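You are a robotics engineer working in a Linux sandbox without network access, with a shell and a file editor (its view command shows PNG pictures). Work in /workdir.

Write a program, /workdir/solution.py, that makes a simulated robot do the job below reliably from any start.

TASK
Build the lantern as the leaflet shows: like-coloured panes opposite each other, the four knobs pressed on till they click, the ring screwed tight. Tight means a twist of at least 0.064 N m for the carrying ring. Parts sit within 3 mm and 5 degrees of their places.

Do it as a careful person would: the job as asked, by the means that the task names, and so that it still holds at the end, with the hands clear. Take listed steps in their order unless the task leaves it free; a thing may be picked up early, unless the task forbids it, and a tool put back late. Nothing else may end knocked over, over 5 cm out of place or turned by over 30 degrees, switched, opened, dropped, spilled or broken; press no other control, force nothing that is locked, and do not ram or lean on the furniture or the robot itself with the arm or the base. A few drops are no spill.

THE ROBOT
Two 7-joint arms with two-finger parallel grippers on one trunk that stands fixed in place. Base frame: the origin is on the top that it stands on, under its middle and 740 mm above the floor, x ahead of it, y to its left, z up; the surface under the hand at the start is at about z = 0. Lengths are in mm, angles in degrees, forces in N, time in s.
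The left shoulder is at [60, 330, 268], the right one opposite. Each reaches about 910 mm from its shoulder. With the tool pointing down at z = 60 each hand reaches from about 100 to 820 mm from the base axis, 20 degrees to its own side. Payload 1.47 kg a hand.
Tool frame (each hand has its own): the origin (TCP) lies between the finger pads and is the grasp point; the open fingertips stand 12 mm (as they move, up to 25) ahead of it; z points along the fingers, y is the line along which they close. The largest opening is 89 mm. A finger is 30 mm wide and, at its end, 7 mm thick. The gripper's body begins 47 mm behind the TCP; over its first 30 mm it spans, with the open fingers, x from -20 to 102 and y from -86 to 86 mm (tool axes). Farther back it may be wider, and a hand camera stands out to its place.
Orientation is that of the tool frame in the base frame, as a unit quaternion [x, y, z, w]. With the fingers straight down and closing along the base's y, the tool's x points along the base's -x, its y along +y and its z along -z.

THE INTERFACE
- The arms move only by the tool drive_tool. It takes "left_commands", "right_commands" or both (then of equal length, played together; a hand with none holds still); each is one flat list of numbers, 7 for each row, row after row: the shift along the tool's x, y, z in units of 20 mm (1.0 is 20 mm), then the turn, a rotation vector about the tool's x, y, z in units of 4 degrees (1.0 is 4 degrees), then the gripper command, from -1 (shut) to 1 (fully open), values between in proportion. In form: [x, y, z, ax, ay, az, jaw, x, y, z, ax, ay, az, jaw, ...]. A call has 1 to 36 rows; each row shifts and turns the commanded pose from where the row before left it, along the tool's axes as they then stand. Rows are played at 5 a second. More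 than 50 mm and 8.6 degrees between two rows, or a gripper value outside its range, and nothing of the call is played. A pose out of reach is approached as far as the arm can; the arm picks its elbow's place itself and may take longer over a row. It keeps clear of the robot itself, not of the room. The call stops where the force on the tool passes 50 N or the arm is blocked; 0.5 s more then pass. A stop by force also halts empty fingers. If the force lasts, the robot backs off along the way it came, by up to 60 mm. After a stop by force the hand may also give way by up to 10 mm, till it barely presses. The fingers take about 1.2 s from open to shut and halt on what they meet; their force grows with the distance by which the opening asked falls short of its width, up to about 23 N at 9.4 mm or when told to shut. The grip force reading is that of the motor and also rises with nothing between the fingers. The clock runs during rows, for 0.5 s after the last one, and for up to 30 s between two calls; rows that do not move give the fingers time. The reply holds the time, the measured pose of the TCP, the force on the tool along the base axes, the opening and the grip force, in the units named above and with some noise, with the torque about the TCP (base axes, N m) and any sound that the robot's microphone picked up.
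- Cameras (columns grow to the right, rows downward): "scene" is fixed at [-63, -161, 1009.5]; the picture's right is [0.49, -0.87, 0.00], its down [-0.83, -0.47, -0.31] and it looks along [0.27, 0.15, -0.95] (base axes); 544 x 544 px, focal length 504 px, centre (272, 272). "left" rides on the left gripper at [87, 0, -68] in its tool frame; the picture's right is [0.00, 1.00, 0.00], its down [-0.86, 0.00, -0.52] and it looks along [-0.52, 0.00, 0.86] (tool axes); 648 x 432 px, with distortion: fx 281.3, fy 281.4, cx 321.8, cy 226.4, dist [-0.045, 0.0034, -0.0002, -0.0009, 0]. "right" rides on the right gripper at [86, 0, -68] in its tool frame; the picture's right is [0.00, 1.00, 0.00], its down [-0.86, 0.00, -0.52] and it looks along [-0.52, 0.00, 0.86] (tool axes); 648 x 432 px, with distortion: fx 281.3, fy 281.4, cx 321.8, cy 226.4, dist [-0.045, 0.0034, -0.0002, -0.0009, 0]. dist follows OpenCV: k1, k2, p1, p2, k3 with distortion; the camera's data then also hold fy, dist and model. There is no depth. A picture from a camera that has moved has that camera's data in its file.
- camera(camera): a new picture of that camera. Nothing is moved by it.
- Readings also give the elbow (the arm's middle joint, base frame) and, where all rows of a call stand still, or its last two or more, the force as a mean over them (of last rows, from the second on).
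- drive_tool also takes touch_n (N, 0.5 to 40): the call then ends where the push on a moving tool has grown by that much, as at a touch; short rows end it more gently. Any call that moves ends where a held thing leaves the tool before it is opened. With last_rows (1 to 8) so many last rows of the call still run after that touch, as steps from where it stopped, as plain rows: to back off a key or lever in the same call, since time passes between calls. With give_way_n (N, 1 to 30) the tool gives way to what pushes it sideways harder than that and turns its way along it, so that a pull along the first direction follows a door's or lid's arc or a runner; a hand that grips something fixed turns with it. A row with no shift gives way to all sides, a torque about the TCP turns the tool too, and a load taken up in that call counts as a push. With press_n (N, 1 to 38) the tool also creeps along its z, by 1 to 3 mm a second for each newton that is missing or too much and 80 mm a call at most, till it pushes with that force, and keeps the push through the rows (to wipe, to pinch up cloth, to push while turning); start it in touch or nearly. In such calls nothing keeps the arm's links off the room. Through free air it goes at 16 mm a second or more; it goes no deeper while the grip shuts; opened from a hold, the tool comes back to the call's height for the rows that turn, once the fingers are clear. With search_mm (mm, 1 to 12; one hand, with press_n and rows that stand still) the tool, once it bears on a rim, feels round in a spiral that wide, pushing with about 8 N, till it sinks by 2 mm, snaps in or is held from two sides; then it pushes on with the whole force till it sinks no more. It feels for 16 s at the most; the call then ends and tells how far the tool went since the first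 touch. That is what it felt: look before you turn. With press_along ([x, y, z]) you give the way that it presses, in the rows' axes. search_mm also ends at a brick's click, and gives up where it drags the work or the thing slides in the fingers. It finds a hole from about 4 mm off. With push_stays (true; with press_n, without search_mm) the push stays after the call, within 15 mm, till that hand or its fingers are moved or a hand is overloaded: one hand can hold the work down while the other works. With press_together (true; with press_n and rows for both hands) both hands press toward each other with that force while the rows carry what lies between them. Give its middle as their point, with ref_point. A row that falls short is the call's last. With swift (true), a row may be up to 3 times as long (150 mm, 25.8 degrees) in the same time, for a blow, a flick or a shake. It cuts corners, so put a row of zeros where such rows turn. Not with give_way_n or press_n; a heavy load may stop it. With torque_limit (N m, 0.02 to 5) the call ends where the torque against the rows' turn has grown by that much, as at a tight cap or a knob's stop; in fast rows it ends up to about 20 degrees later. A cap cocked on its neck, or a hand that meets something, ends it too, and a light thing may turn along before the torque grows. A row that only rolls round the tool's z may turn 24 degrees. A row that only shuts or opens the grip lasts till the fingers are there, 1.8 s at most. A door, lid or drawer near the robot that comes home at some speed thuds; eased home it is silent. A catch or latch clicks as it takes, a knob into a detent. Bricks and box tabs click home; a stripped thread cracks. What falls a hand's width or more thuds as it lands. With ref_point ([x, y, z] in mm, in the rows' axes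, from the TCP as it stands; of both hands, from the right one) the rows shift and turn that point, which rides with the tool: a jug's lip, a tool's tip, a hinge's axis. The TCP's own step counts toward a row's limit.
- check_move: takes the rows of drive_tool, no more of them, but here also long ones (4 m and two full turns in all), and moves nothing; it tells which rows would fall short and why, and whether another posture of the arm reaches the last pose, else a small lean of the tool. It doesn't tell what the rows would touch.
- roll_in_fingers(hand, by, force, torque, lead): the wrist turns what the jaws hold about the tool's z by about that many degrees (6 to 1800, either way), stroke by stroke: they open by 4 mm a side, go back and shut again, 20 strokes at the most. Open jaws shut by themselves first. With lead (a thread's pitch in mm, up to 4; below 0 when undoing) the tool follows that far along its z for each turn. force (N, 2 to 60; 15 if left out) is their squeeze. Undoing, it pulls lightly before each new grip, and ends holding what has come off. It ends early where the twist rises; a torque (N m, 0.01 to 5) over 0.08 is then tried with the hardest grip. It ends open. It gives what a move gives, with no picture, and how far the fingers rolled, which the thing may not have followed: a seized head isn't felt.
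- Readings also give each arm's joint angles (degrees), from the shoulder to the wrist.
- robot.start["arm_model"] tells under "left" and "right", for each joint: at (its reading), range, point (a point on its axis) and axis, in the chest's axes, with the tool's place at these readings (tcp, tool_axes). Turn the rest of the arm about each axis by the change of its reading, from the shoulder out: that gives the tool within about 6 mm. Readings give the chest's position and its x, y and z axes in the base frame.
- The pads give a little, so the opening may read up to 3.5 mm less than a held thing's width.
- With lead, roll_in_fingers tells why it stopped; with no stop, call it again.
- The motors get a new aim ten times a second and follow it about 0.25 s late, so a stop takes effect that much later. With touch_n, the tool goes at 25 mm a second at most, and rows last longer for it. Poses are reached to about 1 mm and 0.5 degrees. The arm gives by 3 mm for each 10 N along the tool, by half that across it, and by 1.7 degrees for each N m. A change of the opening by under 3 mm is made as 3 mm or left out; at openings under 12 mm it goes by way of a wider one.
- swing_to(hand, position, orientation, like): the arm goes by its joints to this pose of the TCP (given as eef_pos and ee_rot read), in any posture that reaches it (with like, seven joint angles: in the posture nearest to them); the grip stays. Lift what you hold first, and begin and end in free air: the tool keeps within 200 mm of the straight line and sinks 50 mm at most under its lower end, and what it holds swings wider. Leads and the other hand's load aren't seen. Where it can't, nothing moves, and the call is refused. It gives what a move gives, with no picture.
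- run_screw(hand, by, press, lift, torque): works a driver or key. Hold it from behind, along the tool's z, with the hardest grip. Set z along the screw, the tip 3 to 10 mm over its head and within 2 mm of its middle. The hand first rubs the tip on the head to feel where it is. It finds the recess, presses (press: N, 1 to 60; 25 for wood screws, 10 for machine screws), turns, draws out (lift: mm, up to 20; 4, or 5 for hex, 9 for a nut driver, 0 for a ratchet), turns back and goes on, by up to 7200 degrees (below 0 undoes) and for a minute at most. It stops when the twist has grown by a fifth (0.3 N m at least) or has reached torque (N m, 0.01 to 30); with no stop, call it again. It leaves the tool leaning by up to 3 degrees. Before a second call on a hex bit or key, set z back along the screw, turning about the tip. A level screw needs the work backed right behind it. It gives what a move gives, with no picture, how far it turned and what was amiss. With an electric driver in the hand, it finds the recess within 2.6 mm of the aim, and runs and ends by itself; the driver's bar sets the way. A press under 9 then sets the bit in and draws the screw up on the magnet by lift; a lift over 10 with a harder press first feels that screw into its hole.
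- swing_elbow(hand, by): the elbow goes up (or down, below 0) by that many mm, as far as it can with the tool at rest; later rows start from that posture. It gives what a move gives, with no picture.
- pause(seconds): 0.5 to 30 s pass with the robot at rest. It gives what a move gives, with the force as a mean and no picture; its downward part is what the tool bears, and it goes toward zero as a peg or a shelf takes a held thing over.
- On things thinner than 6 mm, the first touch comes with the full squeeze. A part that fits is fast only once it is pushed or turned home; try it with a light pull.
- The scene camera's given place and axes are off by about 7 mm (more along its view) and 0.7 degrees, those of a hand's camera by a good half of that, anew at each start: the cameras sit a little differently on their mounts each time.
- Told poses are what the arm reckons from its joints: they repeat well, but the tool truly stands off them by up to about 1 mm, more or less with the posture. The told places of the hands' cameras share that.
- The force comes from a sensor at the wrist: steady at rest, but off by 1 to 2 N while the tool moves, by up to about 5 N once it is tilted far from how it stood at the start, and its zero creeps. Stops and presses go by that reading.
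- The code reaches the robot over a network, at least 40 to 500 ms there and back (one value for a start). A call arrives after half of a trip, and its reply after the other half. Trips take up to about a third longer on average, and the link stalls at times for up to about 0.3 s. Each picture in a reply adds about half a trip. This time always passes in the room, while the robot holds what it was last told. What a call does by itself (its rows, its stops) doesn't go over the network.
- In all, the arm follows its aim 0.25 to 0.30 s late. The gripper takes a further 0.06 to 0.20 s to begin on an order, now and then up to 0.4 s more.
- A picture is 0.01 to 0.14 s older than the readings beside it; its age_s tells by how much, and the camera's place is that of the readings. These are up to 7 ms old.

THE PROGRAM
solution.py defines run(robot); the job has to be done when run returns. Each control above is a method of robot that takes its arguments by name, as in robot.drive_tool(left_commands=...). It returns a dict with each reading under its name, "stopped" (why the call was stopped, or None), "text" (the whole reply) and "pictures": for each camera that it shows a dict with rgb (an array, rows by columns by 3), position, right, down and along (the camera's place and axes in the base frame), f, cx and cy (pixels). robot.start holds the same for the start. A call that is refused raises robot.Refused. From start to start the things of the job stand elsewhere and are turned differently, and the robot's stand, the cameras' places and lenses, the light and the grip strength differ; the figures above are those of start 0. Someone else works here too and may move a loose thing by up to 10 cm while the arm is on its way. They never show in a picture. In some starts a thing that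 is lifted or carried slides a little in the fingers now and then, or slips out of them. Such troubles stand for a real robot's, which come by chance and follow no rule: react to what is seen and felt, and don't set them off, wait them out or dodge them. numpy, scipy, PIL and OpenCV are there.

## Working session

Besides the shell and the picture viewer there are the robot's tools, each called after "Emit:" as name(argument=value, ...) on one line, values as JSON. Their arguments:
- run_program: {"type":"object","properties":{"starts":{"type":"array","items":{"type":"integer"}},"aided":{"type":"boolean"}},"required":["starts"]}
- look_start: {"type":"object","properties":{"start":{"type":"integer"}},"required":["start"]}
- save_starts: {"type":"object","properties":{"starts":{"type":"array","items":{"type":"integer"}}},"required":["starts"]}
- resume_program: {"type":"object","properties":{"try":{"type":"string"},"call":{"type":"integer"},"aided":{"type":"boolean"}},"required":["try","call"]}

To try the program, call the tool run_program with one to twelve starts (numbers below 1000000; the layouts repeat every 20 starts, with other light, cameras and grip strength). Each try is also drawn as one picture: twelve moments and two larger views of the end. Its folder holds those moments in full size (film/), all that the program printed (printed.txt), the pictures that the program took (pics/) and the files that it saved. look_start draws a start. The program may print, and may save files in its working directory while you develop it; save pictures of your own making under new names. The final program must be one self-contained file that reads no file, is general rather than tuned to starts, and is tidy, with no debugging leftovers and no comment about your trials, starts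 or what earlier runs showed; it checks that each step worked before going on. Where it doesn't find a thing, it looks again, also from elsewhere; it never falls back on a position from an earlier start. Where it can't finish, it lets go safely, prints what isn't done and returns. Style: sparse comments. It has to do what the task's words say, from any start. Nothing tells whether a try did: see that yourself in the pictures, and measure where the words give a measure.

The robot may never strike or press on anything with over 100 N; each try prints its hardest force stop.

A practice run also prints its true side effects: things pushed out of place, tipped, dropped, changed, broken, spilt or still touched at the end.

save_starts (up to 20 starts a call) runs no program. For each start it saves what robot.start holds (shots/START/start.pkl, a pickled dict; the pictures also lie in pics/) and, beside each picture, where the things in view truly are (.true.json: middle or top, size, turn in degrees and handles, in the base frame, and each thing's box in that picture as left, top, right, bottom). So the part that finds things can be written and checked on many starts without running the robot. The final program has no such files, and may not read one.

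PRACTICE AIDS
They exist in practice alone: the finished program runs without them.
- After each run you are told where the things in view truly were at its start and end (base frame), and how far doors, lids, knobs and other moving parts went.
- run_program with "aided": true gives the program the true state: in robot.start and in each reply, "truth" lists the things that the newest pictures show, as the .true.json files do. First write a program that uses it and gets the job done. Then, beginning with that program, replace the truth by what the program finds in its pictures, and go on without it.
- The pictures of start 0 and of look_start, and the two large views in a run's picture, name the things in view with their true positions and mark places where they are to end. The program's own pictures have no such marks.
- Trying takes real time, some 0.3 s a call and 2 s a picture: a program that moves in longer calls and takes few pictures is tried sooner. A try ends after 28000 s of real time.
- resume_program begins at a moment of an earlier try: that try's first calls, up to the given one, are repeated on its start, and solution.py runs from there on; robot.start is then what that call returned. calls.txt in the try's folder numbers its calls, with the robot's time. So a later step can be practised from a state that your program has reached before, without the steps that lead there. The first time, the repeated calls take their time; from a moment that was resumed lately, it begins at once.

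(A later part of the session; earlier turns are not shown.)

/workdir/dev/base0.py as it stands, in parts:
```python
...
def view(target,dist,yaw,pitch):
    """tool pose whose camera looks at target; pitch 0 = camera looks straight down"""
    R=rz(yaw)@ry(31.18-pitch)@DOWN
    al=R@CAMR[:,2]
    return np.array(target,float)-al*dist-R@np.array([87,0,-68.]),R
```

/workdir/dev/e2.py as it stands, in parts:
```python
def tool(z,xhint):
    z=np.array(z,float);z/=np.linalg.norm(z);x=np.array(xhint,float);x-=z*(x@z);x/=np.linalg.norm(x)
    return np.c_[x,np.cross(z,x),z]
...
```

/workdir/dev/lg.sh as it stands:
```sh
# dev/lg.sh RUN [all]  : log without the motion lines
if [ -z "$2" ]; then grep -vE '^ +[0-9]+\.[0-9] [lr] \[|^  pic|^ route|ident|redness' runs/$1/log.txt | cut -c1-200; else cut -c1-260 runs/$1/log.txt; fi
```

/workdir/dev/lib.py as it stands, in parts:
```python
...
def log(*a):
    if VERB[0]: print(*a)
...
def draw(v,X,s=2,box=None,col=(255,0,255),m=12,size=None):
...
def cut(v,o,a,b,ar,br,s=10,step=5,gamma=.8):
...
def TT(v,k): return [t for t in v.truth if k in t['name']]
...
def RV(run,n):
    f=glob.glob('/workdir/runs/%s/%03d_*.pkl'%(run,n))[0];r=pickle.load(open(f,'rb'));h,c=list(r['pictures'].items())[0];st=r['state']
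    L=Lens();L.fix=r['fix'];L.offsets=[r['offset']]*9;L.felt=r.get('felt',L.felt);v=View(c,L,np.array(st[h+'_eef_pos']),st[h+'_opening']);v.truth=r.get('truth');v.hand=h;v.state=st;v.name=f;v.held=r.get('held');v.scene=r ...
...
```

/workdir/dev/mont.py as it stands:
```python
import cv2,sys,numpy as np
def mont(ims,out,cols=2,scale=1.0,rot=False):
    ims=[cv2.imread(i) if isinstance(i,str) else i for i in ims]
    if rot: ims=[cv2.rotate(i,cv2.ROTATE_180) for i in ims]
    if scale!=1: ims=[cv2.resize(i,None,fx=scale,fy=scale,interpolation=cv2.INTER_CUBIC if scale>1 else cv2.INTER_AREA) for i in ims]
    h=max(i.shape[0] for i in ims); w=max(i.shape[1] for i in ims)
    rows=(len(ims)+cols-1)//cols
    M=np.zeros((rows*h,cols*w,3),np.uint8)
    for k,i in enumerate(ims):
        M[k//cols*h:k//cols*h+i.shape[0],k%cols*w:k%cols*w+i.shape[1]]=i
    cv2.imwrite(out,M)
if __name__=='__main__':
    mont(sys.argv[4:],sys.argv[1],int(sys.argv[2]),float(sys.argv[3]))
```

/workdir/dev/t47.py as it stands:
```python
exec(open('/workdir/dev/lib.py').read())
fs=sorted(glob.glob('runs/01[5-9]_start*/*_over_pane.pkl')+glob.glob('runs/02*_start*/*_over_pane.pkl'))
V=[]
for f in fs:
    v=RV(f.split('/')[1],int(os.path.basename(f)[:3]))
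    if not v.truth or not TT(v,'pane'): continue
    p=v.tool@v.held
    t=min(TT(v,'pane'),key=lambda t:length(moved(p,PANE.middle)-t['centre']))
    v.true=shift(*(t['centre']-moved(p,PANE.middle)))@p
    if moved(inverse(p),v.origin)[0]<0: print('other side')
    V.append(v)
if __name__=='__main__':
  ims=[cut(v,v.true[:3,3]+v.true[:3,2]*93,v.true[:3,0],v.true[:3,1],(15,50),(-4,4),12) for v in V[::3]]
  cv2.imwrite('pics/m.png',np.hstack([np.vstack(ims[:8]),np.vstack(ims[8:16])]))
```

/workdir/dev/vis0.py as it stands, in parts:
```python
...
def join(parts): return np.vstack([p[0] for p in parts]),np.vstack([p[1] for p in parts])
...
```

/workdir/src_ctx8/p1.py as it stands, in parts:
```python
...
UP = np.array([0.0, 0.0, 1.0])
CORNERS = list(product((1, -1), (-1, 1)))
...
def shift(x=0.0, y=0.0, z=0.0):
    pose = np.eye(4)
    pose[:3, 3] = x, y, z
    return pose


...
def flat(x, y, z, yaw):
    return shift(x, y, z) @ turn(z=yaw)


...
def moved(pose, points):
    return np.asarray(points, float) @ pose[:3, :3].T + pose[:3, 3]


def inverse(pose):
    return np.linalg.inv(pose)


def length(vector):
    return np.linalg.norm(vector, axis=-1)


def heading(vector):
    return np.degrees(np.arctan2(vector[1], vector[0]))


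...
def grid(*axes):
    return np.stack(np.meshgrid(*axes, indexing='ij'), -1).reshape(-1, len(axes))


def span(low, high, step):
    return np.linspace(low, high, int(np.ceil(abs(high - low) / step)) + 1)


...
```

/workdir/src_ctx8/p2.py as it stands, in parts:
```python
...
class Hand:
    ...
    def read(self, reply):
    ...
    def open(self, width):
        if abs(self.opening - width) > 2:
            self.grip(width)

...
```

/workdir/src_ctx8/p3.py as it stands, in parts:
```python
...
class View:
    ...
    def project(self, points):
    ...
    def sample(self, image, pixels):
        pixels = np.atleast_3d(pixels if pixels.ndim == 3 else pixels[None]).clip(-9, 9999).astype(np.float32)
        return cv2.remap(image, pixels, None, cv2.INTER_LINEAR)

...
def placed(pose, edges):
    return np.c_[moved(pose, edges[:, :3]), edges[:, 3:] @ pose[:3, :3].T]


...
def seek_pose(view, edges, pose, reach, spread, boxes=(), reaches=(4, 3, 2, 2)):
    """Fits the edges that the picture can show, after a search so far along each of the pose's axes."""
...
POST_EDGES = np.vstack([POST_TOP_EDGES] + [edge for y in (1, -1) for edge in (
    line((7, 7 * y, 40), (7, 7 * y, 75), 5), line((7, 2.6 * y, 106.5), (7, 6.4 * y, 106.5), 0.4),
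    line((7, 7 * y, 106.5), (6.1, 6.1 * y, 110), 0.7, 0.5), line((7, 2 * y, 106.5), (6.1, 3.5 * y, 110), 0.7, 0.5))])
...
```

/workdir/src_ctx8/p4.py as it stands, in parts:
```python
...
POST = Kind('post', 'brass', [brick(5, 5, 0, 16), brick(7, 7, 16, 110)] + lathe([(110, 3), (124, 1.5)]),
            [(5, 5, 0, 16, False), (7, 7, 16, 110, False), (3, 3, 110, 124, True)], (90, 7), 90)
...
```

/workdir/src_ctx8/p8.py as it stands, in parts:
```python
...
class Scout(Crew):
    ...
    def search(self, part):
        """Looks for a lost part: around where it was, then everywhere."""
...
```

View /workdir/pics/m.png

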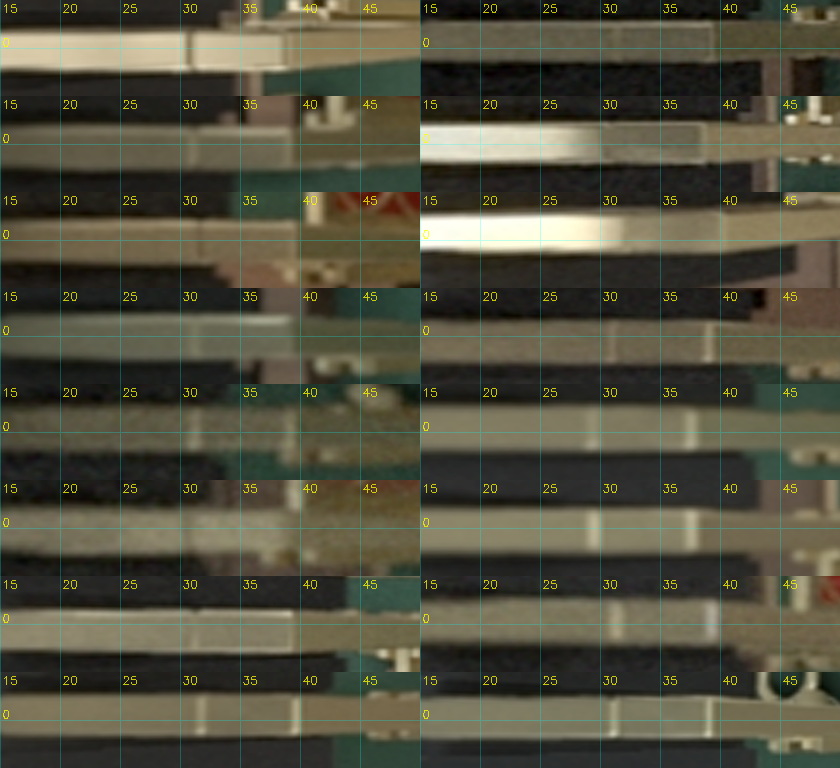

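```bash
cd /workdir; cat > dev/t48.py <<'E'
exec(open('/workdir/dev/t47.py').read().split("if __name__")[0])
def seek_pane(view, pose, dbg=False):
    offsets = grid(span(-5, 5, 0.25), [0], span(-32, 3, 0.5))
    image, score, clear = view.image, -(offsets[:, 0] / 2.5) ** 2 / 2 - np.minimum(offsets[:, 2] ** 2 / 3, 1.0), []
    for x, z, weight in ((39, 93, 1), (31, 93, 0.7), (39, 0, 1)):
        pixels = view.project(moved(pose, offsets[:, None] + grid([x], span(-0.8, 0.8, 0.4), [z])))
        a, b, c = (view.sample(image, pixels + (0, row)).mean(1) for row in (-1.5, 0, 1.5))
        clear.append(np.hypot(length(a - c), length(a - 2 * b + c)))
        score = score + 1.5*weight * np.log1p(clear[-1].clip(0, 60) / 3)
    best = np.argmax(score)
    far=length(offsets-offsets[best])>3
    return pose @ shift(*offsets[best]), [c[best] for c in clear], score[best]-score[far].max()
E=[]
for v in V:
    row=[]
    for dx,dz in ((0,0),(2,0),(0,6),(-1,9),(0,20)):
        p0=v.tool@v.held@shift(dx,0,dz)
        p,c,m=seek_pane(v,p0)
        e=moved(inverse(v.true),p[:3,3]);row.append(e[[0,2]])
        if (dx,dz)==(0,0): c0,m0=c,m
    E.append(row)
    print(v.name[14:29],'nom',moved(inverse(v.true),(v.tool@v.held)[:3,3])[[0,2]].round(1),' '.join('%5.1f %5.1f |'%tuple(r) for r in row),np.round(c0),'%.1f'%m0)
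E=np.array(E);print(np.median(E,0),E.std(0))
E
python3 dev/t48.py
```

```text
018_start65/053 nom [0.  0.2]  -0.2   0.2 |   0.3   0.7 |   0.0   0.7 |  -1.0  -0.8 |   0.0   0.7 | [ 66. 131.  78.] 1.2
018_start65/055 nom [-2.2  0.7]  -1.0   0.7 |  -0.5   1.2 |  -1.0   0.7 |  -1.0   0.7 |  -1.0   0.7 | [66. 57.  7.] 1.3
018_start65/057 nom [-0.5 -0.1]   0.5  -0.6 |   1.0  -0.1 |  -0.8  -2.1 |  -0.8  -2.1 |  -0.8  -2.1 | [73. 39. 96.] 1.6
018_start65/059 nom [-1.4 -0.5]  -0.4  -0.5 |  -0.4  -0.5 |  -0.9  -2.0 |  -2.4  -3.5 |  -0.9  -2.0 | [49. 23. 66.] 1.1
018_start67/045 nom [-0.4 -0.2]  -0.4  -0.2 |  -0.2  -0.2 |  -0.4  -0.7 |  -1.4  -2.2 |  -0.4  -0.7 | [104. 107.  39.] 1.1
018_start67/047 nom [0.3 0.4]   0.5   0.4 |   0.5   0.4 |   0.3  -0.1 |  -0.5  -1.1 |   0.3  -0.1 | [58. 73. 54.] 1.6
018_start67/049 nom [-0.3 -0.4]  -0.1  -0.9 |   0.7   0.1 |  -0.1  -0.9 |  -0.1  -0.9 |  -0.1  -0.9 | [51. 21. 68.] 1.7
018_start67/051 nom [-0.2  0.8]   0.8   0.8 |   0.8   0.8 |  -0.2  -1.2 |  -0.2  -1.2 |  -0.2  -1.2 | [57. 32. 86.] 1.3
018_start68/045 nom [-0.1 -0.7]  -0.1  -1.2 |   0.1  -0.7 |  -0.4  -1.7 |  -1.1  -2.7 |  -0.4  -1.7 | [45. 18. 65.] 1.2
018_start68/047 nom [0.4 0.1]   0.7   0.6 |   0.7   0.6 |   0.7   0.6 |  -0.6  -1.4 |   0.7   0.6 | [37. 20. 60.] 1.1
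018_start68/049 nom [1.3 0.6]   0.1   0.6 |   0.6   1.1 |   0.6   1.6 |  -0.2   0.6 |   0.6   1.6 | [71. 76. 20.] 1.7
018_start68/051 nom [-0.2  1.3]   0.0   1.3 |   0.0   1.3 |  -0.5  -0.2 |  -0.5  -0.2 |  -0.5  -0.2 | [87. 74. 45.] 1.4
018_start69/043 nom [-0.5 -0.4]  -0.0  -0.4 |  -0.0  -0.4 |  -0.5  -1.9 |  -1.3  -2.9 |  -0.5  -1.9 | [52. 43. 58.] 1.1
018_start69/045 nom [-0.1 -0.3]  -0.3  -0.3 |  -0.3  -0.3 |  -0.3  -0.3 |  -1.6  -2.8 |  -0.3  -0.3 | [48.  6. 63.] 1.3
018_start69/047 nom [ 0.5 -0.7]  -0.3  -0.7 |   0.2  -0.2 |   0.2  -0.2 |  -1.0  -1.7 |   0.2  -0.2 | [55. 49. 25.] 1.3
018_start69/049 nom [-1.2  0.5]  -0.2   0.5 |  -0.2   0.5 |  -0.4   0.0 |  -1.2  -1.5 |  -0.4   0.0 | [34. 27. 36.] 1.1
021_start81/042 nom [1.1 0.4]   0.1   0.4 |   0.6   0.9 |   0.1   0.4 |   0.1   0.4 |   0.1   0.4 | [39. 27. 70.] 2.2
021_start81/044 nom [0.4 3.4]   1.9   2.9 |   1.9   2.9 |   1.2   0.9 |  -0.6  -0.6 |   1.2   0.9 | [35. 59. 53.] 0.3
021_start81/046 nom [0.5 0.3]   0.5   0.3 |   1.3   0.8 |   0.0  -0.2 |  -0.5  -0.7 |   0.0  -0.2 | [ 36.  13. 121.] 1.4
021_start81/048 nom [1.3 0.3]   0.8   0.8 |   0.8   0.8 |   0.8   0.8 |   0.8   0.8 |   0.8   0.8 | [65. 12. 93.] 1.6
021_start83/046 nom [-1.1  0.8]   0.2   0.3 |   0.2   0.3 |  -1.3  -1.2 |  -1.3  -1.2 |  -1.3  -1.2 | [104.  56.  67.] 0.9
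021_start83/048 nom [-0.6  0.4]   0.7  -0.1 |   1.2   0.4 |   0.2  -0.6 |   0.2  -0.6 |   0.2  -0.6 | [96. 52. 47.] 2.0
021_start83/050 nom [-1.   0.7]  -0.3   0.2 |   0.2   0.7 |  -1.0  -0.8 |  -1.5  -2.3 |  -1.0  -0.8 | [105.  62.  43.] 0.9
021_start83/052 nom [-1.2  0.2]  -0.7   0.2 |   0.3   0.2 |  -1.2  -1.8 |  -1.4  -2.3 |  -1.2  -1.8 | [96. 67. 65.] 1.2
021_start85/053 nom [-0.5 -0.9]  -0.5  -0.9 |  -0.5  -0.9 |  -1.0  -1.4 |  -1.0  -1.4 |  -1.0  -1.4 | [35. 15. 86.] 1.4
021_start85/055 nom [-0.3  0.9]   0.9   0.4 |   0.9   0.4 |   0.9   0.4 |   0.4  -0.1 |   0.9   0.4 | [51. 33. 73.] 1.6
021_start85/057 nom [0.6 0. ]   1.1   0.5 |   1.1   0.5 |   1.6   1.0 |   1.1   0.5 |   1.6   1.0 | [53. 71.  6.] 1.3
021_start85/059 nom [-0.3  0.3]  -0.6   0.3 |  -0.1   0.8 |   0.2   1.3 |   0.2   1.3 |   0.2   1.3 | [43. 47. 38.] 1.1
021_start87/045 nom [ 0.8 -0.1]   0.0  -0.1 |   0.5   0.4 |   0.0  -0.6 |   0.0  -0.6 |   0.0  -0.6 | [107.  53.  65.] 2.0
021_start87/047 nom [ 0.7 -0.6]  -0.1  -0.6 |   0.2  -0.1 |   0.2  -0.1 |  -0.1  -0.6 |   0.2  -0.1 | [59. 21. 87.] 1.8
021_start87/049 nom [ 3.1 -0.8]   0.9  -0.3 |   0.9  -0.3 |   1.1   0.7 |   1.1   0.7 |   1.1   0.7 | [21. 59. 36.] 2.5
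021_start87/051 nom [1.4 0.3]   0.1   0.8 |   0.1   0.8 |   0.9   1.8 |   0.9   1.8 |   0.9   1.8 | [41. 48. 73.] 2.0
021_start88/055 nom [-1.5 -0.3]  -1.0  -0.3 |  -1.0  -0.3 |  -1.0  -0.3 |  -2.0  -1.8 |  -1.0  -0.3 | [42. 28. 55.] 1.7
021_start88/057 nom [-2.  -0.8]  -0.8  -0.8 |  -0.8  -0.8 |  -1.8  -2.3 |  -2.3  -2.8 |  -1.8  -2.3 | [61. 28. 40.] 1.3
021_start88/059 nom [0.2 0.6]   0.2   0.6 |   1.0   0.6 |  -0.0  -0.4 |  -0.0  -0.4 |  -0.0  -0.4 | [83. 71. 42.] 2.0
021_start88/061 nom [ 1.8 -0.6]  -0.2  -0.6 |  -0.2  -0.6 |   1.1   0.9 |  -0.2  -0.6 |   1.1   0.9 | [ 53. 125.  53.] 1.3
021_start89/079 nom [-0.7  0.2]  -0.7   0.2 |  -0.7   0.2 |  -0.7   0.7 |  -1.7  -0.8 |  -0.7   0.7 | [69. 31. 61.] 1.7
021_start89/081 nom [ 1.1 -2. ]  -1.1  -1.5 |  -1.1  -1.5 |  -0.9  -0.0 |  -0.9  -0.0 |  -0.9  -0.0 | [65. 20. 36.] 2.1
021_start89/083 nom [ 0.3 -2.3]  -2.0  -2.3 |  -1.5  -1.8 |  -1.7  -1.3 |  -1.7  -1.3 |  -1.7  -1.3 | [109.  36.  49.] 0.9
021_start89/085 nom [-0.4  0. ]  -0.7   0.0 |  -0.4   0.5 |  -0.4   0.5 |  -1.4  -0.5 |  -0.4   0.5 | [98. 75. 63.] 1.2
021_start90/059 nom [-0.4  0.3]   0.1   0.3 |   0.3   0.3 |  -0.9  -1.7 |  -1.2  -2.2 |  -0.9  -1.7 | [38. 34. 55.] 1.0
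021_start90/061 nom [ 1.4 -0.2]  -0.3  -0.2 |   0.2  -0.2 |   0.2   0.3 |  -0.3  -0.2 |   0.2   0.3 | [71. 36. 44.] 1.6
021_start90/063 nom [-0.2 -0.5]  -0.2  -0.5 |  -0.2  -0.5 |  -0.2  -0.5 |  -0.4  -1.5 |  -0.2  -0.5 | [78. 57. 31.] 1.8
021_start90/065 nom [ 1. -0.]  -0.0  -0.0 |   1.0   0.5 |   1.2   1.5 |  -0.0  -0.0 |   1.2   1.5 | [109.  32.  66.] 1.2
021_start96/042 nom [ 0.5 -0.2]   0.2  -0.2 |   0.2  -0.2 |  -1.3  -1.2 |  -1.3  -1.2 |  -1.3  -1.2 | [75. 38. 76.] 2.1
021_start96/044 nom [ 1.2 -0.8]   0.4  -0.3 |   0.4  -0.3 |   0.7   0.7 |   0.7   0.7 |   0.7   0.7 | [90. 58. 54.] 2.4
021_start96/046 nom [ 0.2 -0.6]  -0.3  -0.6 |  -0.1  -0.1 |  -0.1  -0.1 |  -1.1  -1.6 |  -0.1  -0.1 | [187.  85.  44.] 1.7
021_start96/048 nom [-1.1  0.3]  -1.1   0.3 |  -0.4   0.3 |  -1.1  -0.7 |  -1.9  -1.7 |  -1.1  -0.7 | [118.  67.  61.] 1.9
[[-0.07 -0.01]
 [ 0.2   0.27]
 [-0.12 -0.15]
 [-0.69 -0.89]
 [-0.12 -0.15]] [[0.67 0.79]
 [0.67 0.76]
 [0.81 1.04]
 [0.86 1.18]
 [0.81 1.04]]
```

```bash
cd /workdir; for s in 81 83 85 88 90 96; do echo "== $s"; awk '/^STEP/{p=($2=="click"||($2=="mount"&&$3=="knob"))} p' runs/021_start$s/log.txt | grep -oE "^STEP.*|tip.*|FAILED.*|heard: [a-z]*|short by [-0-9.]*|press_n': [0-9]*|leant" | cut -c1-50| uniq | tr '\n' ';' | sed 's/STEP/\n/g' | cut -c1-260; echo; done; grep -l blocked runs/01[5-9]*/log.txt runs/02*/log.txt
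```

```text
== 81

 mount knob @572;leant;short by -3.2;
 click knob @572;tip at -1.4;press_n': 25;heard: snap;
 mount knob @700;short by -1.9;
 click knob @720;tip at -0.4;press_n': 25;heard: snap;
 mount knob @805;short by -2.1;
 click knob @822;tip at -0.5;press_n': 25;heard: snap;
 mount knob @938;short by -1.9;
 click knob @952;tip at -0.5;press_n': 25;heard: snap;

== 83

 mount knob @704;short by -0.5;
 click knob @704;tip at -0.4;press_n': 25;heard: snap;
 mount knob @704;leant;short by -2.1;
 click knob @704;tip at -0.2;press_n': 25;heard: snap;
 mount knob @704;short by -2.9;
 click knob @704;tip at -0.7;press_n': 25;heard: snap;
 mount knob @1213;short by -2.7;
 click knob @1236;tip at -0.9;press_n': 25;heard: snap;

== 85

 mount knob @109;short by -1.8;
 click knob @109;tip at -0.6;press_n': 25;heard: snap;
 mount knob @630;leant;short by -0.7;
 click knob @646;tip at -8.9;FAILED the knob is not on its pin;
 mount knob @806;short by 10.8;short by 10.9;short by 11.0;short by 10.6;short by 11.1;short by 6.2;press_n': 11;short by 6.3;short by 10.9;short by 7.5;short by 7.2;press_n': 11;short by 6.9;short by 10.2;short by 7.1;press_n': 11;short by 7.1;short by 10.7;s
 mount knob @941;leant;short by 6.6;press_n': 11;leant;short by 6.7;leant;short by 5.2;press_n': 11;leant;short by 5.5;leant;short by 5.5;press_n': 11;leant;short by 5.8;leant;short by 5.2;press_n': 11;leant;short by 5.7;leant;short by 5.2;press_n': 11;leant;s
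 mount knob @1036;short by 2.2;press_n': 11;short by 1.5;
 click knob @1062;tip at -0.1;press_n': 25;heard: thud;tip now at -0.1;FAILED the knob does not click;
 click knob @1079;tip at -0.3;press_n': 25;press_n': 32;heard: snap;heard: pop;
 mount knob @1167;short by -0.4;
 click knob @1167;tip at -0.4;press_n': 25;heard: snap;

== 88

 mount knob @802;leant;FAILED the left hand was stopped (stopped in row 5;
 mount knob @809;short by -0.1;
 click knob @834;tip at 0.1;press_n': 25;heard: snap;
 mount knob @945;short by -1.3;
 click knob @963;tip at -0.0;press_n': 25;heard: snap;
 mount knob @1137;short by 1.4;
 click knob @1155;tip at -0.2;press_n': 25;heard: snap;
 mount knob @1445;short by -1.1;
 click knob @1468;tip at -1.2;press_n': 25;heard: snap;

== 90

 mount knob @773;short by -0.6;
 click knob @773;tip at -0.8;press_n': 25;heard: snap;
 mount knob @773;leant;short by 0.4;
 click knob @773;tip at -1.1;press_n': 25;heard: snap;
 mount knob @1006;short by -1.4;
 click knob @1030;tip at -0.5;press_n': 25;heard: snap;
 mount knob @1135;short by -2.3;
 click knob @1158;tip at -0.5;press_n': 25;heard: snap;

== 96

 mount knob @562;short by -0.1;
 click knob @562;tip at -0.5;press_n': 25;heard: snap;
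 mount knob @1065;short by -2.1;
 click knob @1086;tip at -0.6;press_n': 25;heard: snap;
 mount knob @1171;short by -1.9;
 click knob @1171;tip at -0.7;press_n': 25;heard: snap;
 mount knob @1358;short by -2.7;
 click knob @1385;tip at 0.0;press_n': 25;heard: snap;

runs/021_start85/log.txt
runs/021_start88/log.txt
```

```bash
cd /workdir; bash dev/lg.sh 021_start88 | awk '/^STEP/{if(f)printf "%s",b; b="";f=0} {b=b $0 "\n"} /FAILED/{f=1}' | cut -c1-150 | awk '!/probe/||++n<7||n%6==0'
```

```text
STEP mount post @366
  load post [-0.  -0.1 -0.6] [-0. -0.  0.] q 0.72
  held post at [232.6  58.4 144.3] tilt 0 dir 178 TRUE d [-0.4 -1.6  0.3] tilt 0 yaw -88.0
  lantern [-0.4  0.3  1.4] 0.0 matched 0.63 1
  probe 0.0 0.0 short by 15.9 [0.6 0.  1.6]
  probe 2.3 0.0 short by 15.8 [-0.3  0.5  2. ]
  probe -2.3 0.0 short by 15.8 [-0.4  0.6  1.9]
  probe -1.2 -2.0 short by 16.1 [-0.2  0.   1.6]
  probe 1.2 2.0 short by 15.9 [0.  0.8 1.9]
  probe 1.2 -2.0 short by 15.9 [-0.3  0.5  2. ]
  probe -3.6 2.6 short by 15.6 [-0.1  0.2  1.8]
FAILED the post does not go into its seat
STEP mount post @435
  load post [-0.   0.  -1.7] [ 0. -0. -0.] q 0.37
  held post at [233.8  60.3 143.4] tilt 0 dir -100 TRUE d [-4.2  1.3  0.4] tilt 7 yaw -178.0
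  lantern [ 0.5 -0.3  0.2] 0.0 matched 0.58 1
  probe 0.0 0.0 short by 17.1 [-0.4  0.4  1.9]
  probe -1.1 2.0 short by 17.0 [-0.3  0.5  1.8]
  probe 3.6 -2.6 short by 17.0 [ 0.2 -0.2  1.4]
FAILED the post does not go into its seat
STEP mount knob @802
FAILED the left hand was stopped (stopped in row 5 (left hand): the arm was blocked; the commanded pose is now the measured one)
STEP put_down left @885
FAILED the knob slipped
STEP fetch knob @1167
  loose knob at [390.8 -81.5  22.5] tilt 134 dir -143 TRUE d [  67.8  -55.5 -138.5] tilt 0 yaw -116.0
  sight knob (395.6 -74.3 31.5 | yaw -29.7 tilt 134.0 dir -120) fill 0.94 con 1.39
  loose knob at [391.  -82.4  22.5] tilt 134 dir -120 TRUE d [  68.   -56.4 -138.5] tilt 0 yaw -116.0
FAILED the fingers missed the knob
STEP fetch knob @1250
  loose knob at [ 278.7 -114.8   22.5] tilt 134 dir 12 TRUE d [  42.7  -86.8 -138.5] tilt 0 yaw -100.0
  sight knob (268.8 -116.4 31.5 | yaw 104.9 tilt 134.0 dir 15) fill 0.86 con 1.14
  loose knob at [ 277.8 -114.    22.5] tilt 134 dir 15 TRUE d [  41.8  -86.  -138.5] tilt 0 yaw -100.0
FAILED the fingers meet something on the way to the knob
STEP fetch knob @1280
  loose knob at [ 273.5 -113.    22.5] tilt 134 dir 167 TRUE d [  37.5  -85.  -138.5] tilt 0 yaw -100.0
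  sight knob (283.6 -117.8 31.5 | yaw -117.0 tilt 134.0 dir 153) fill 0.99 con 0.77
FAILED the knob is no longer where it was
```

```bash
cd /workdir; awk '/^STEP mount post @366/{p=1} /^STEP mount post @435/{q=1} p{print; if(q&&++n>8)exit}' runs/021_start88/log.txt | grep -v "^  probe" | cut -c1-150 | sed 's/head pan.*\]//' | awk 'NR<22||NR>72'; bash dev/lg.sh 021_start88 | grep -A12 "FAILED the post does" | tail -13; grep -B3 -A6 "heard: snap" runs/021_start85/log.txt | sed -n 11,22p | cut -c1-260
```

```text
STEP mount post @366
 route left cost 0.5 (233.7 59.0 134.0 | yaw 91.5 tilt 180.0 dir -178) [ 57. -31.  -0. 134.   0.  77. 149.]
  369.1 l [233.   57.5 182.2] e [-0.7 -1.5  0.2] F [-0.1  0.2 -0.8] Tz -0.01 op 14.0  
  pic 051_over_post
  load post [-0.  -0.1 -0.6] [-0. -0.  0.] q 0.72
  held post at [232.6  58.4 144.3] tilt 0 dir 178 TRUE d [-0.4 -1.6  0.3] tilt 0 yaw -88.0
  lantern [-0.4  0.3  1.4] 0.0 matched 0.63 1
  370.4 l [234.3  59.6 181.5] e [0.8 0.2 0.1] F [-0.2 -0.2 -1.3] Tz 0.01 op 14.0  
  372.4 l [234.2  59.8 153.2] e [ 0.7  0.4 -0.2] F [ 0.   0.1 -0.9] Tz 0.01 op 14.0 {'touch_n': 7} 
  374.2 l [234.   59.3 149.3] e [ 0.5 -0.1  5.9] F [ 0.4 -0.2  0.3] Tz 0.01 op 14.0 {'touch_n': 7}  stopped in row 5 (left
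  375.3 l [233.9  59.7 153.5] e [-0.1  0.4  0.1] F [ 0.1  0.  -1.3] Tz 0.0 op 14.0  
  376.2 l [233.4  62.1 153.5] e [-0.   0.4  0.1] F [ 0.2 -0.1 -1.2] Tz 0.02 op 14.0 {'touch_n': 7} 
  377.9 l [233.8  61.1 149.2] e [ 0.4 -0.6  5.8] F [-0.5  0.3  0.7] Tz 0.0 op 14.0 {'touch_n': 7}  stopped in row 5 (left 
  378.9 l [233.8  61.7 152.9] e [ 0.   0.6 -0.3] F [ 0.   0.2 -1.3] Tz 0.0 op 14.0  
  379.9 l [233.1  57.4 152.9] e [-0.4  0.3 -0.3] F [-0.1  0.4 -1.2] Tz 0.0 op 14.0 {'touch_n': 7} 
  381.6 l [233.1  57.4 149.2] e [-0.4  0.3  5.8] F [-0.6  0.4  0.6] Tz 0.01 op 14.0 {'touch_n': 7}  stopped in row 5 (left
  382.6 l [232.8  57.6 152.8] e [-0.3  0.2 -0.4] F [-0.1 -0.3 -1.4] Tz 0.01 op 14.0  
  383.5 l [231.5  59.  153.4] e [-0.   0.8  0.2] F [-0.2  0.3 -1.3] Tz 0.0 op 14.0 {'touch_n': 7} 
  385.3 l [231.8  58.4 149.5] e [0.3 0.2 6.1] F [-0.4 -0.2  0.3] Tz 0.01 op 14.0 {'touch_n': 7}  stopped in row 5 (left ha
  386.2 l [231.8  58.7 153. ] e [ 0.   0.3 -0.5] F [ 0.   0.1 -1. ] Tz 0.0 op 14.0  
  387.1 l [234.9  60.4 153.5] e [-0.5 -0.2  0. ] F [ 0.   0.1 -1.1] Tz 0.01 op 14.0 {'touch_n': 7} 
FAILED the post does not go into its seat
STEP mount post @509
  load post [-0.   0.1 -0.5] [ 0. -0. -0.] q 0.53
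  held post at [234.1  59.  144. ] tilt 0 dir -111 TRUE d [0.1 4.  3. ] tilt 6 yaw 92.0
  lantern [0.5 0.3 0.3] 0.1 matched 0.48 1
  probe 0.0 0.0 short by 18.4 [-0.2  0.   2. ]
  probe 2.3 0.0 short by 18.6 [-0.2  0.2  1.8]
  probe -2.3 0.0 short by 18.3 [-0.2  0.3  1.7]
  probe -1.2 -2.0 short by 18.5 [-0.5  0.1  1.7]
  probe 1.2 2.0 short by 18.8 [-0.2  0.1  1.6]
  probe 1.2 -2.0 short by 18.7 [-0.2 -0.4  1.8]
  probe -1.1 2.0 short by 18.7 [-0.4  0.   1.6]
  probe 4.4 0.0 short by 18.6 [-0.1  0.   1.9]
--
  tip at -0.3
  1090.5 l [367.1  21.  199.2] e [ 3.2 -3.2 -0.8] F [-1.6  1.4 25.5] Tz 0.0 op 0.0 {'press_n': 25} hardest press of base, trunk or arm so far: 96 N stops so far: 29
  1092.1 l [363.5  24.  194.1] e [ -3.1   2.7 -15.5] F [ 1.6 -1.   1.9] Tz 0.02 op 0.0  hardest press of base, trunk or arm so far: 96 N stops so far: 29
  1094.3 l [368.4  19.6 191. ] e [ 4.9 -4.4 -3.1] F [ 1.  -1.3 32.1] Tz 0.03 op 0.0 {'press_n': 32} heard: snap hardest press of base, trunk or arm so far: 96 N stops so far: 29
  1096.1 l [366.3  21.7 191.3] e [ -2.2   2.4 -12.9] F [ 3.9 -2.6 12.7] Tz 0.03 op 0.0  hardest press of base, trunk or arm so far: 96 N stops so far: 29
  1097.3 l [365.9  22.2 191.3] e [-1.  1. -5.] F [ 3.7 -3.1  5. ] Tz 0.02 op 0.0  hardest press of base, trunk or arm so far: 96 N stops so far: 29
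  1098.3 l [365.6  22.9 191.7] e [-0.9  1.3 -1.4] F [ 2.6 -1.6  3. ] Tz 0.02 op 0.0  heard: pop hardest press of base, trunk or arm so far: 96 N stops so far: 29
  1099.3 l [365.9  22.6 191.5] e [-0.1  0.  -1.2] F [ 1.6 -1.4  3. ] Tz 0.02 op 0.0  hardest press of base, trunk or arm so far: 96 N stops so far: 29
  1100.8 l [363.3  25.1 215.9] e [-0.3  0.3 -0.4] F [0.5 0.1 0.3] Tz 0.01 op 0.0  hardest press of base, trunk or arm so far: 96 N stops so far: 29
STEP fetch knob @1101
--
```

```bash
cd /workdir; cat > dev/t49.py <<'E'
exec(open('/workdir/dev/lib.py').read())
for f in sorted(glob.glob('runs/01[5-9]_start*/*_over_post.pkl')+glob.glob('runs/02*_start*/*_over_post.pkl')):
    run=f.split('/')[1];v=RV(run,int(os.path.basename(f)[:3]))
    if not v.truth or not TT(v,'plinth'): continue
    p=v.tool@v.held
    t=min(TT(v,'post'),key=lambda t:length(moved(p,POST.middle)-t['centre']));pl=TT(v,'plinth')[0]
    so=min(moved(flat(*pl['centre'],pl['yaw']),[(43*i,43*j,0) for i,j in CORNERS]),key=lambda s:length(s[:2]-t['centre'][:2]))
    L=open('runs/'+run+'/log.txt').read().split('pic '+os.path.basename(f)[:-4])[1].split('STEP')[0].split('\n')
    pr=[i for i,l in enumerate(L) if l.startswith('  probe')]
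    if not pr: continue
    pos=lambda l:np.array(re.search(r'\[(.*?)\]',l).group(1).split(),float)
    R=v.tool[:2,:2]
    es=[((np.array(t['centre'])-v.tool[:3,3]+pos(L[i-(1 if 'row' in L[i-1] and k<len(pr)-1 else 2)]))[:2]-so[:2])@R for k,i in enumerate(pr)]
    inh=(moved(p,POST.middle)-t['centre'])[:2]@R
    dy=(t['yaw']-pl['yaw']+45)%90-45
    print(f[5:20],len(pr),'inhand',inh.round(1),'dyaw',dy,'tilt',t['tilt'],'first',es[0].round(1),'last',es[-1].round(1) if len(pr)>1 else '', 'min %.1f'%min(length(e) for e in es) if len(pr)>1 else '')
E
python3 dev/t49.py
```

```text
018_start65/042 1 inhand [0.3 0.3] dyaw 0.0 tilt 0 first [ 0.7 -0.8] last  
018_start65/045 1 inhand [-1.3 -0.3] dyaw 0.0 tilt 0 first [ 1.4 -0.8] last  
018_start65/048 1 inhand [-0.2  0.6] dyaw 0.0 tilt 0 first [ 0.7 -1.7] last  
018_start65/051 3 inhand [-1.   0.4] dyaw 0.0 tilt 0 first [ 1.3 -0.5] last [-1.3 -1.3] min 1.4
018_start67/034 3 inhand [-1.6 -0. ] dyaw 0.0 tilt 0 first [1.5 0.2] last [0.5 0.7] min 0.8
018_start67/037 1 inhand [-0.5 -0.9] dyaw 0.0 tilt 0 first [1.3 1.3] last  
018_start67/040 1 inhand [-0.5  0. ] dyaw -1.0 tilt 0 first [1.1 0. ] last  
018_start67/043 1 inhand [-1.4  0.6] dyaw 0.0 tilt 0 first [ 1.2 -0.2] last  
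018_start68/034 1 inhand [-1.4 -0.3] dyaw 0.0 tilt 0 first [0.6 0.3] last  
018_start68/037 1 inhand [-1.  -0.6] dyaw 0.0 tilt 0 first [0.6 0.7] last  
018_start68/040 5 inhand [-1.2 -0.4] dyaw 0.0 tilt 0 first [0.8 0.8] last [1.6 1.1] min 1.1
018_start68/043 1 inhand [-1.  -0.7] dyaw 0.0 tilt 0 first [0.5 0.7] last  
018_start69/031 1 inhand [-0.7  0.1] dyaw 0.0 tilt 0 first [-0.3  0.5] last  
018_start69/034 17 inhand [-1.8  0.7] dyaw 0.0 tilt 1 first [0.4 0.7] last [ 4.2 -3.2] min 0.5
018_start69/035 3 inhand [-2.1 -0.7] dyaw -1.0 tilt 1 first [1.4 2.6] last [-0.4  1.3] min 1.4
018_start69/038 1 inhand [-1.3 -0.3] dyaw 0.0 tilt 0 first [1.1 1.1] last  
018_start69/041 1 inhand [ 0.  -0.4] dyaw 0.0 tilt 1 first [0.8 1.2] last  
021_start81/031 1 inhand [-1.2  0.8] dyaw 0.0 tilt 0 first [ 1.1 -0.3] last  
021_start81/034 1 inhand [-1.6  0.3] dyaw 0.0 tilt 0 first [ 1.4 -0. ] last  
021_start81/037 2 inhand [-1.4 -0.2] dyaw 0.0 tilt 0 first [2.4 1.2] last [3.8 0.2] min 2.7
021_start81/040 1 inhand [-1.   0.3] dyaw 0.0 tilt 1 first [ 1.5 -0.1] last  
021_start83/035 5 inhand [-1.4 -0.1] dyaw 1.0 tilt 0 first [1.9 1.8] last [1.6 1.8] min 0.8
021_start83/038 1 inhand [-0.2 -0.3] dyaw 1.0 tilt 0 first [0.3 0.1] last  
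021_start83/041 1 inhand [-0.6 -0.3] dyaw 0.0 tilt 0 first [ 0.4 -0. ] last  
021_start83/044 1 inhand [-0.9 -0.3] dyaw 0.0 tilt 0 first [1.  0.7] last  
021_start85/042 1 inhand [-1.4  0.1] dyaw 0.0 tilt 0 first [ 0.3 -0.7] last  
021_start85/045 1 inhand [-0.7 -0.2] dyaw 0.0 tilt 0 first [-0.6  0.7] last  
021_start85/048 1 inhand [-0.8 -0.1] dyaw 0.0 tilt 0 first [ 0.8 -0.8] last  
021_start85/051 1 inhand [-1.2  0.2] dyaw 1.0 tilt 1 first [1.9 0. ] last  
021_start87/034 1 inhand [-1.2 -0.1] dyaw 0.0 tilt 0 first [ 0.9 -0.1] last  
021_start87/037 1 inhand [-1.  -0.2] dyaw 0.0 tilt 0 first [-0.1  0.6] last  
021_start87/040 3 inhand [-1.5  0.1] dyaw 0.0 tilt 1 first [ 1.6 -0.8] last [-1.1 -1.6] min 1.8
021_start87/043 1 inhand [-0.9 -0.1] dyaw 0.0 tilt 0 first [2.2 0.2] last  
021_start88/042 1 inhand [-0.3 -0.7] dyaw 0.0 tilt 0 first [0.6 0.3] last  
021_start88/045 1 inhand [ 0.5 -0.2] dyaw -1.0 tilt 0 first [-0.   0.3] last  
021_start88/048 1 inhand [-0.6  0.1] dyaw -1.0 tilt 0 first [ 2.  -0.2] last  
021_start88/051 17 inhand [-1.6 -0.3] dyaw 0.0 tilt 0 first [3.4 0.9] last [ 5.4 -3.6] min 0.6
021_start88/052 17 inhand [-4.1 -1.5] dyaw 0.0 tilt 7 first [4.6 1.6] last [ 5.9 -4.7] min 0.2
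021_start88/053 9 inhand [-4.  -0.3] dyaw 0.0 tilt 6 first [ 2.1 -0.1] last [-2.6 -0.7] min 0.7
021_start89/068 1 inhand [-1.7  0.7] dyaw 0.0 tilt 0 first [ 1.7 -0. ] last  
021_start89/071 5 inhand [-2.1  0.1] dyaw 0.0 tilt 0 first [2.9 0.9] last [2.1 1.7] min 1.1
021_start89/074 3 inhand [-0.8  0.5] dyaw 0.0 tilt 0 first [ 1.7 -1.4] last [-1.2 -0.5] min 1.3
021_start89/077 2 inhand [-1.1  0.2] dyaw 0.0 tilt 0 first [ 0.5 -2.1] last [ 2.  -1.7] min 2.1
021_start90/046 1 inhand [-1.  -0.3] dyaw 0.0 tilt 0 first [1.6 0.2] last  
021_start90/049 1 inhand [-1.5  0.2] dyaw 0.0 tilt 0 first [1.6 1. ] last  
021_start90/052 6 inhand [-1.2  0. ] dyaw 0.0 tilt 0 first [2.5 0.8] last [ 2.6 -0.6] min 0.5
021_start90/057 3 inhand [-1.8  0.1] dyaw 0.0 tilt 0 first [2.  0.8] last [-1.4 -0.5] min 1.5
021_start96/031 1 inhand [-1.6  0.4] dyaw 0.0 tilt 0 first [0.7 0.8] last  
021_start96/034 1 inhand [-1.9 -0. ] dyaw 0.0 tilt 0 first [ 1.4 -0. ] last  
021_start96/037 1 inhand [-1.1 -0.4] dyaw 0.0 tilt 0 first [-1.  -0.2] last  
021_start96/040 3 inhand [-1.2 -0.8] dyaw 0.0 tilt 0 first [ 0.3 -1.4] last [-0.7  0.5] min 0.9
```

```bash
cd /workdir; cat > dev/t50.py <<'E'
exec(open('/workdir/dev/lib.py').read())
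E=[];ims=[]
for f in sorted(glob.glob('runs/021_start*/*_grab_post.pkl')):
    run=f.split('/')[1];v=RV(run,int(os.path.basename(f)[:3]))
    L=open('runs/'+run+'/log.txt').read().split('pic '+os.path.basename(f)[:-4])[1].split('STEP')[0]
    d=np.array(re.search(r'TRUE d \[(.*?)\]',L).group(1).split(),float)@v.tool[:3,:3]
    e=np.array(re.findall(r' e \[(.*?)\]',L)[4].split(),float)@v.tool[:3,:3]
    E.append(np.r_[d,e])
E=np.array(E);print(np.median(E,0),E.std(0))
fs=sorted(glob.glob('runs/021_start*/*_over_post.pkl'))
for f in fs[::3][:9]+fs[20:23]:
    v=RV(f.split('/')[1],int(os.path.basename(f)[:3]));p=v.tool@v.held
    X=moved(p,[(5,5,0),(5,-5,0),(7,7,16),(7,-7,16),(6.1,6.1,110),(-6.1,6.1,110),(0,0,124)])
    c=v.project(X);x0=int(c[0,0])-40;y0=int(c[0,1])-30
    im=draw(v,X,3,(x0,y0,x0+80,y0+200));cv2.putText(im,f[14:20],(2,14),0,.5,(0,255,255),1);ims.append(im)
cv2.imwrite('pics/m.png',np.vstack([np.hstack(ims[:6]),np.hstack(ims[6:12])]))
E
python3 dev/t50.py
```

```text
[-0.99 -0.07  0.1  -0.15  0.09  0.35] [0.54 0.48 0.11 0.34 0.36 0.4 ]
```

View /workdir/pics/m.png

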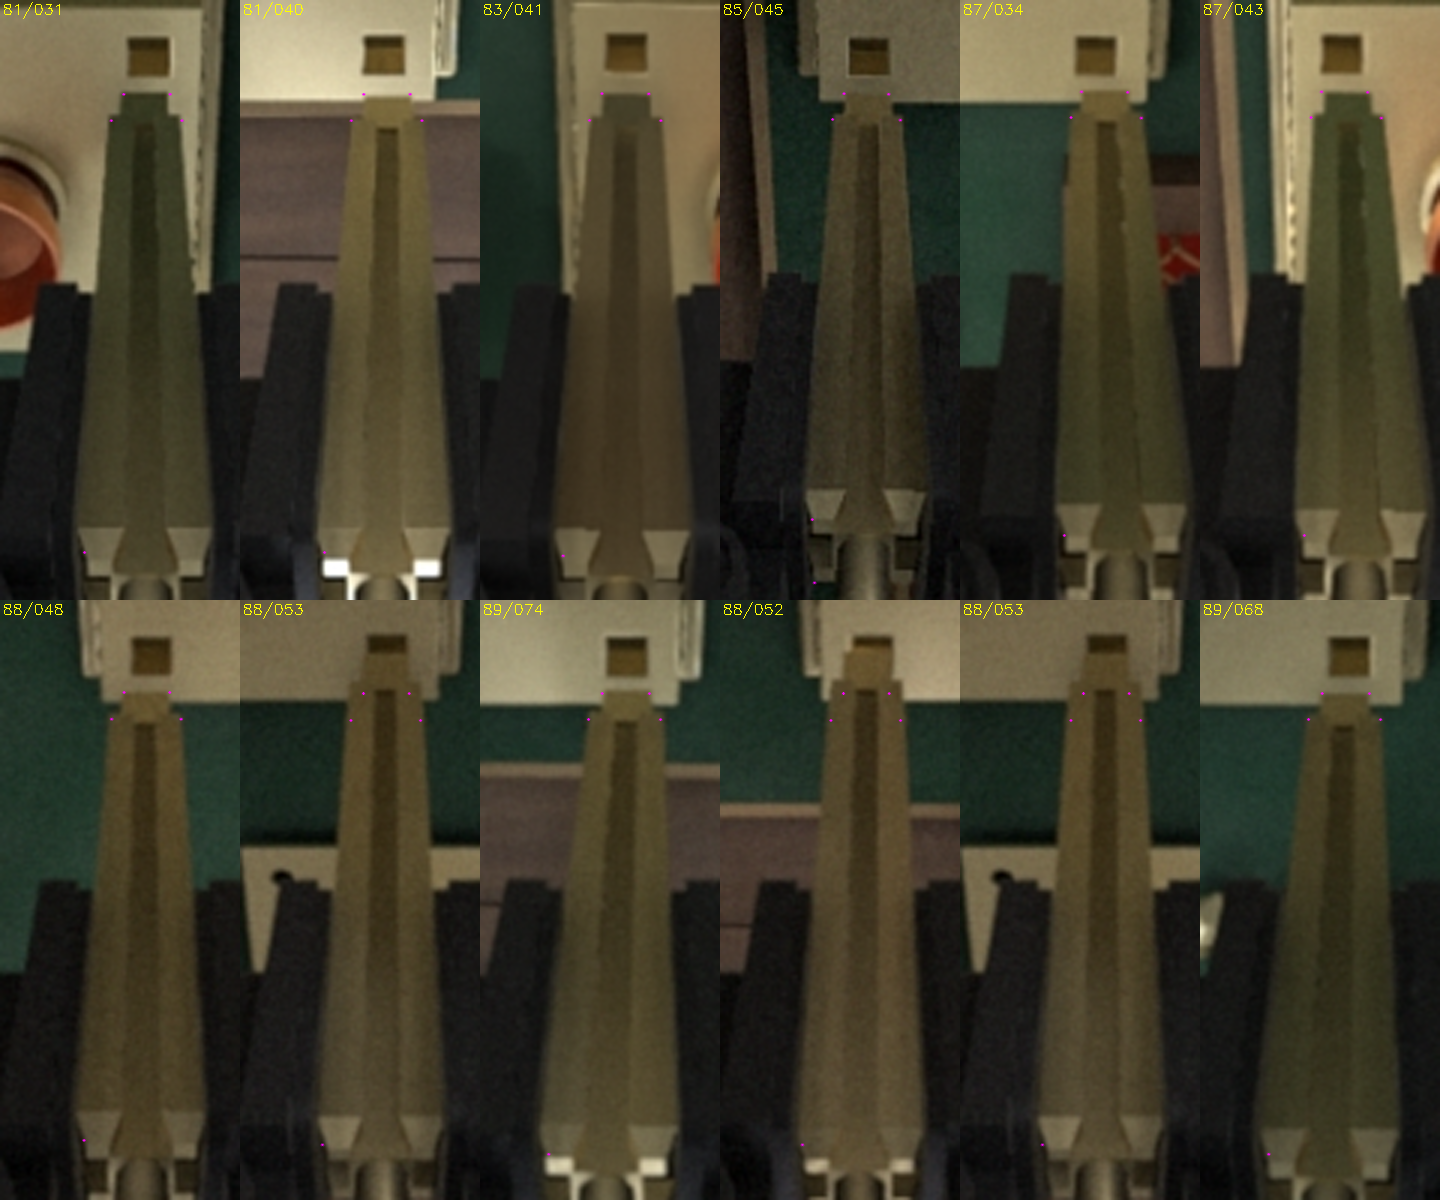

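```bash
cd /workdir; cat > dev/t51.py <<'E'
exec(open('/workdir/dev/lib.py').read())
def views(tag):
  for f in sorted(glob.glob('runs/021_start*/*_%s.pkl'%tag)):
    v=RV(f.split('/')[1],int(os.path.basename(f)[:3]))
    T=TT(v,'post');t=min(T,key=lambda t:length((v.tool[:3,3]-t['centre'])[:2]))
    if t['tilt']>1: continue
    v.true=flat(*t['centre'][:2],t['centre'][2]-62,t['yaw']+90*round((heading(v.tool[:3,0])-t['yaw'])/90))
    yield v
if __name__=='__main__':
  G=list(views('grab_post'));O=list(views('over_post'));Dn=list(views('done_post'))
  print(G[0].true[2,3],Dn[0].true[2,3],TT(G[0],'post')[0])
  for dz in (0,1,1.5,2):
    E=placed(shift(z=dz),POST_EDGES);row=[]
    for S in (G,O,Dn):
        R=[]
        for v in S:
            p,m=seek_pose(v,E,v.true,(4,4,0),[2.5,2.5,0.01,0.1,0.1,1]);R.append(np.r_[moved(inverse(v.true),p[:3,3])[:2],m])
        row.append(np.median(R,0))
    print(dz,*row)
  ims=[cut(v,v.true[:3,3]+v.true[:3,0]*7,v.true[:3,1],UP,(-10,10),(100,120),14,2) for v in G[::6]+O[::6]]
  cv2.imwrite('pics/m.png',np.vstack([np.hstack(ims[:5]),np.hstack(ims[-5:])]))
E
python3 dev/t51.py
```

```text
16.0 34.0 {'name': 'grooved post', 'centre': [393.0, 470.0, 78.0], 'size': [14.0, 14.0, 124.0], 'yaw': -89.0, 'tilt': 0, 'foot_top_z': [16.0, 140.0]}
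0 [-0.89  0.05  0.75] [-1.93  0.14  0.78] [-1.23 -0.07  0.74]
1 [-0.24  0.04  0.75] [-0.47  0.12  0.7 ] [-0.45 -0.08  0.73]
1.5 [0.07 0.03 0.74] [0.21 0.09 0.65] [-0.07 -0.07  0.73]
2 [0.37 0.03 0.72] [0.84 0.08 0.58] [ 0.29 -0.06  0.71]
```

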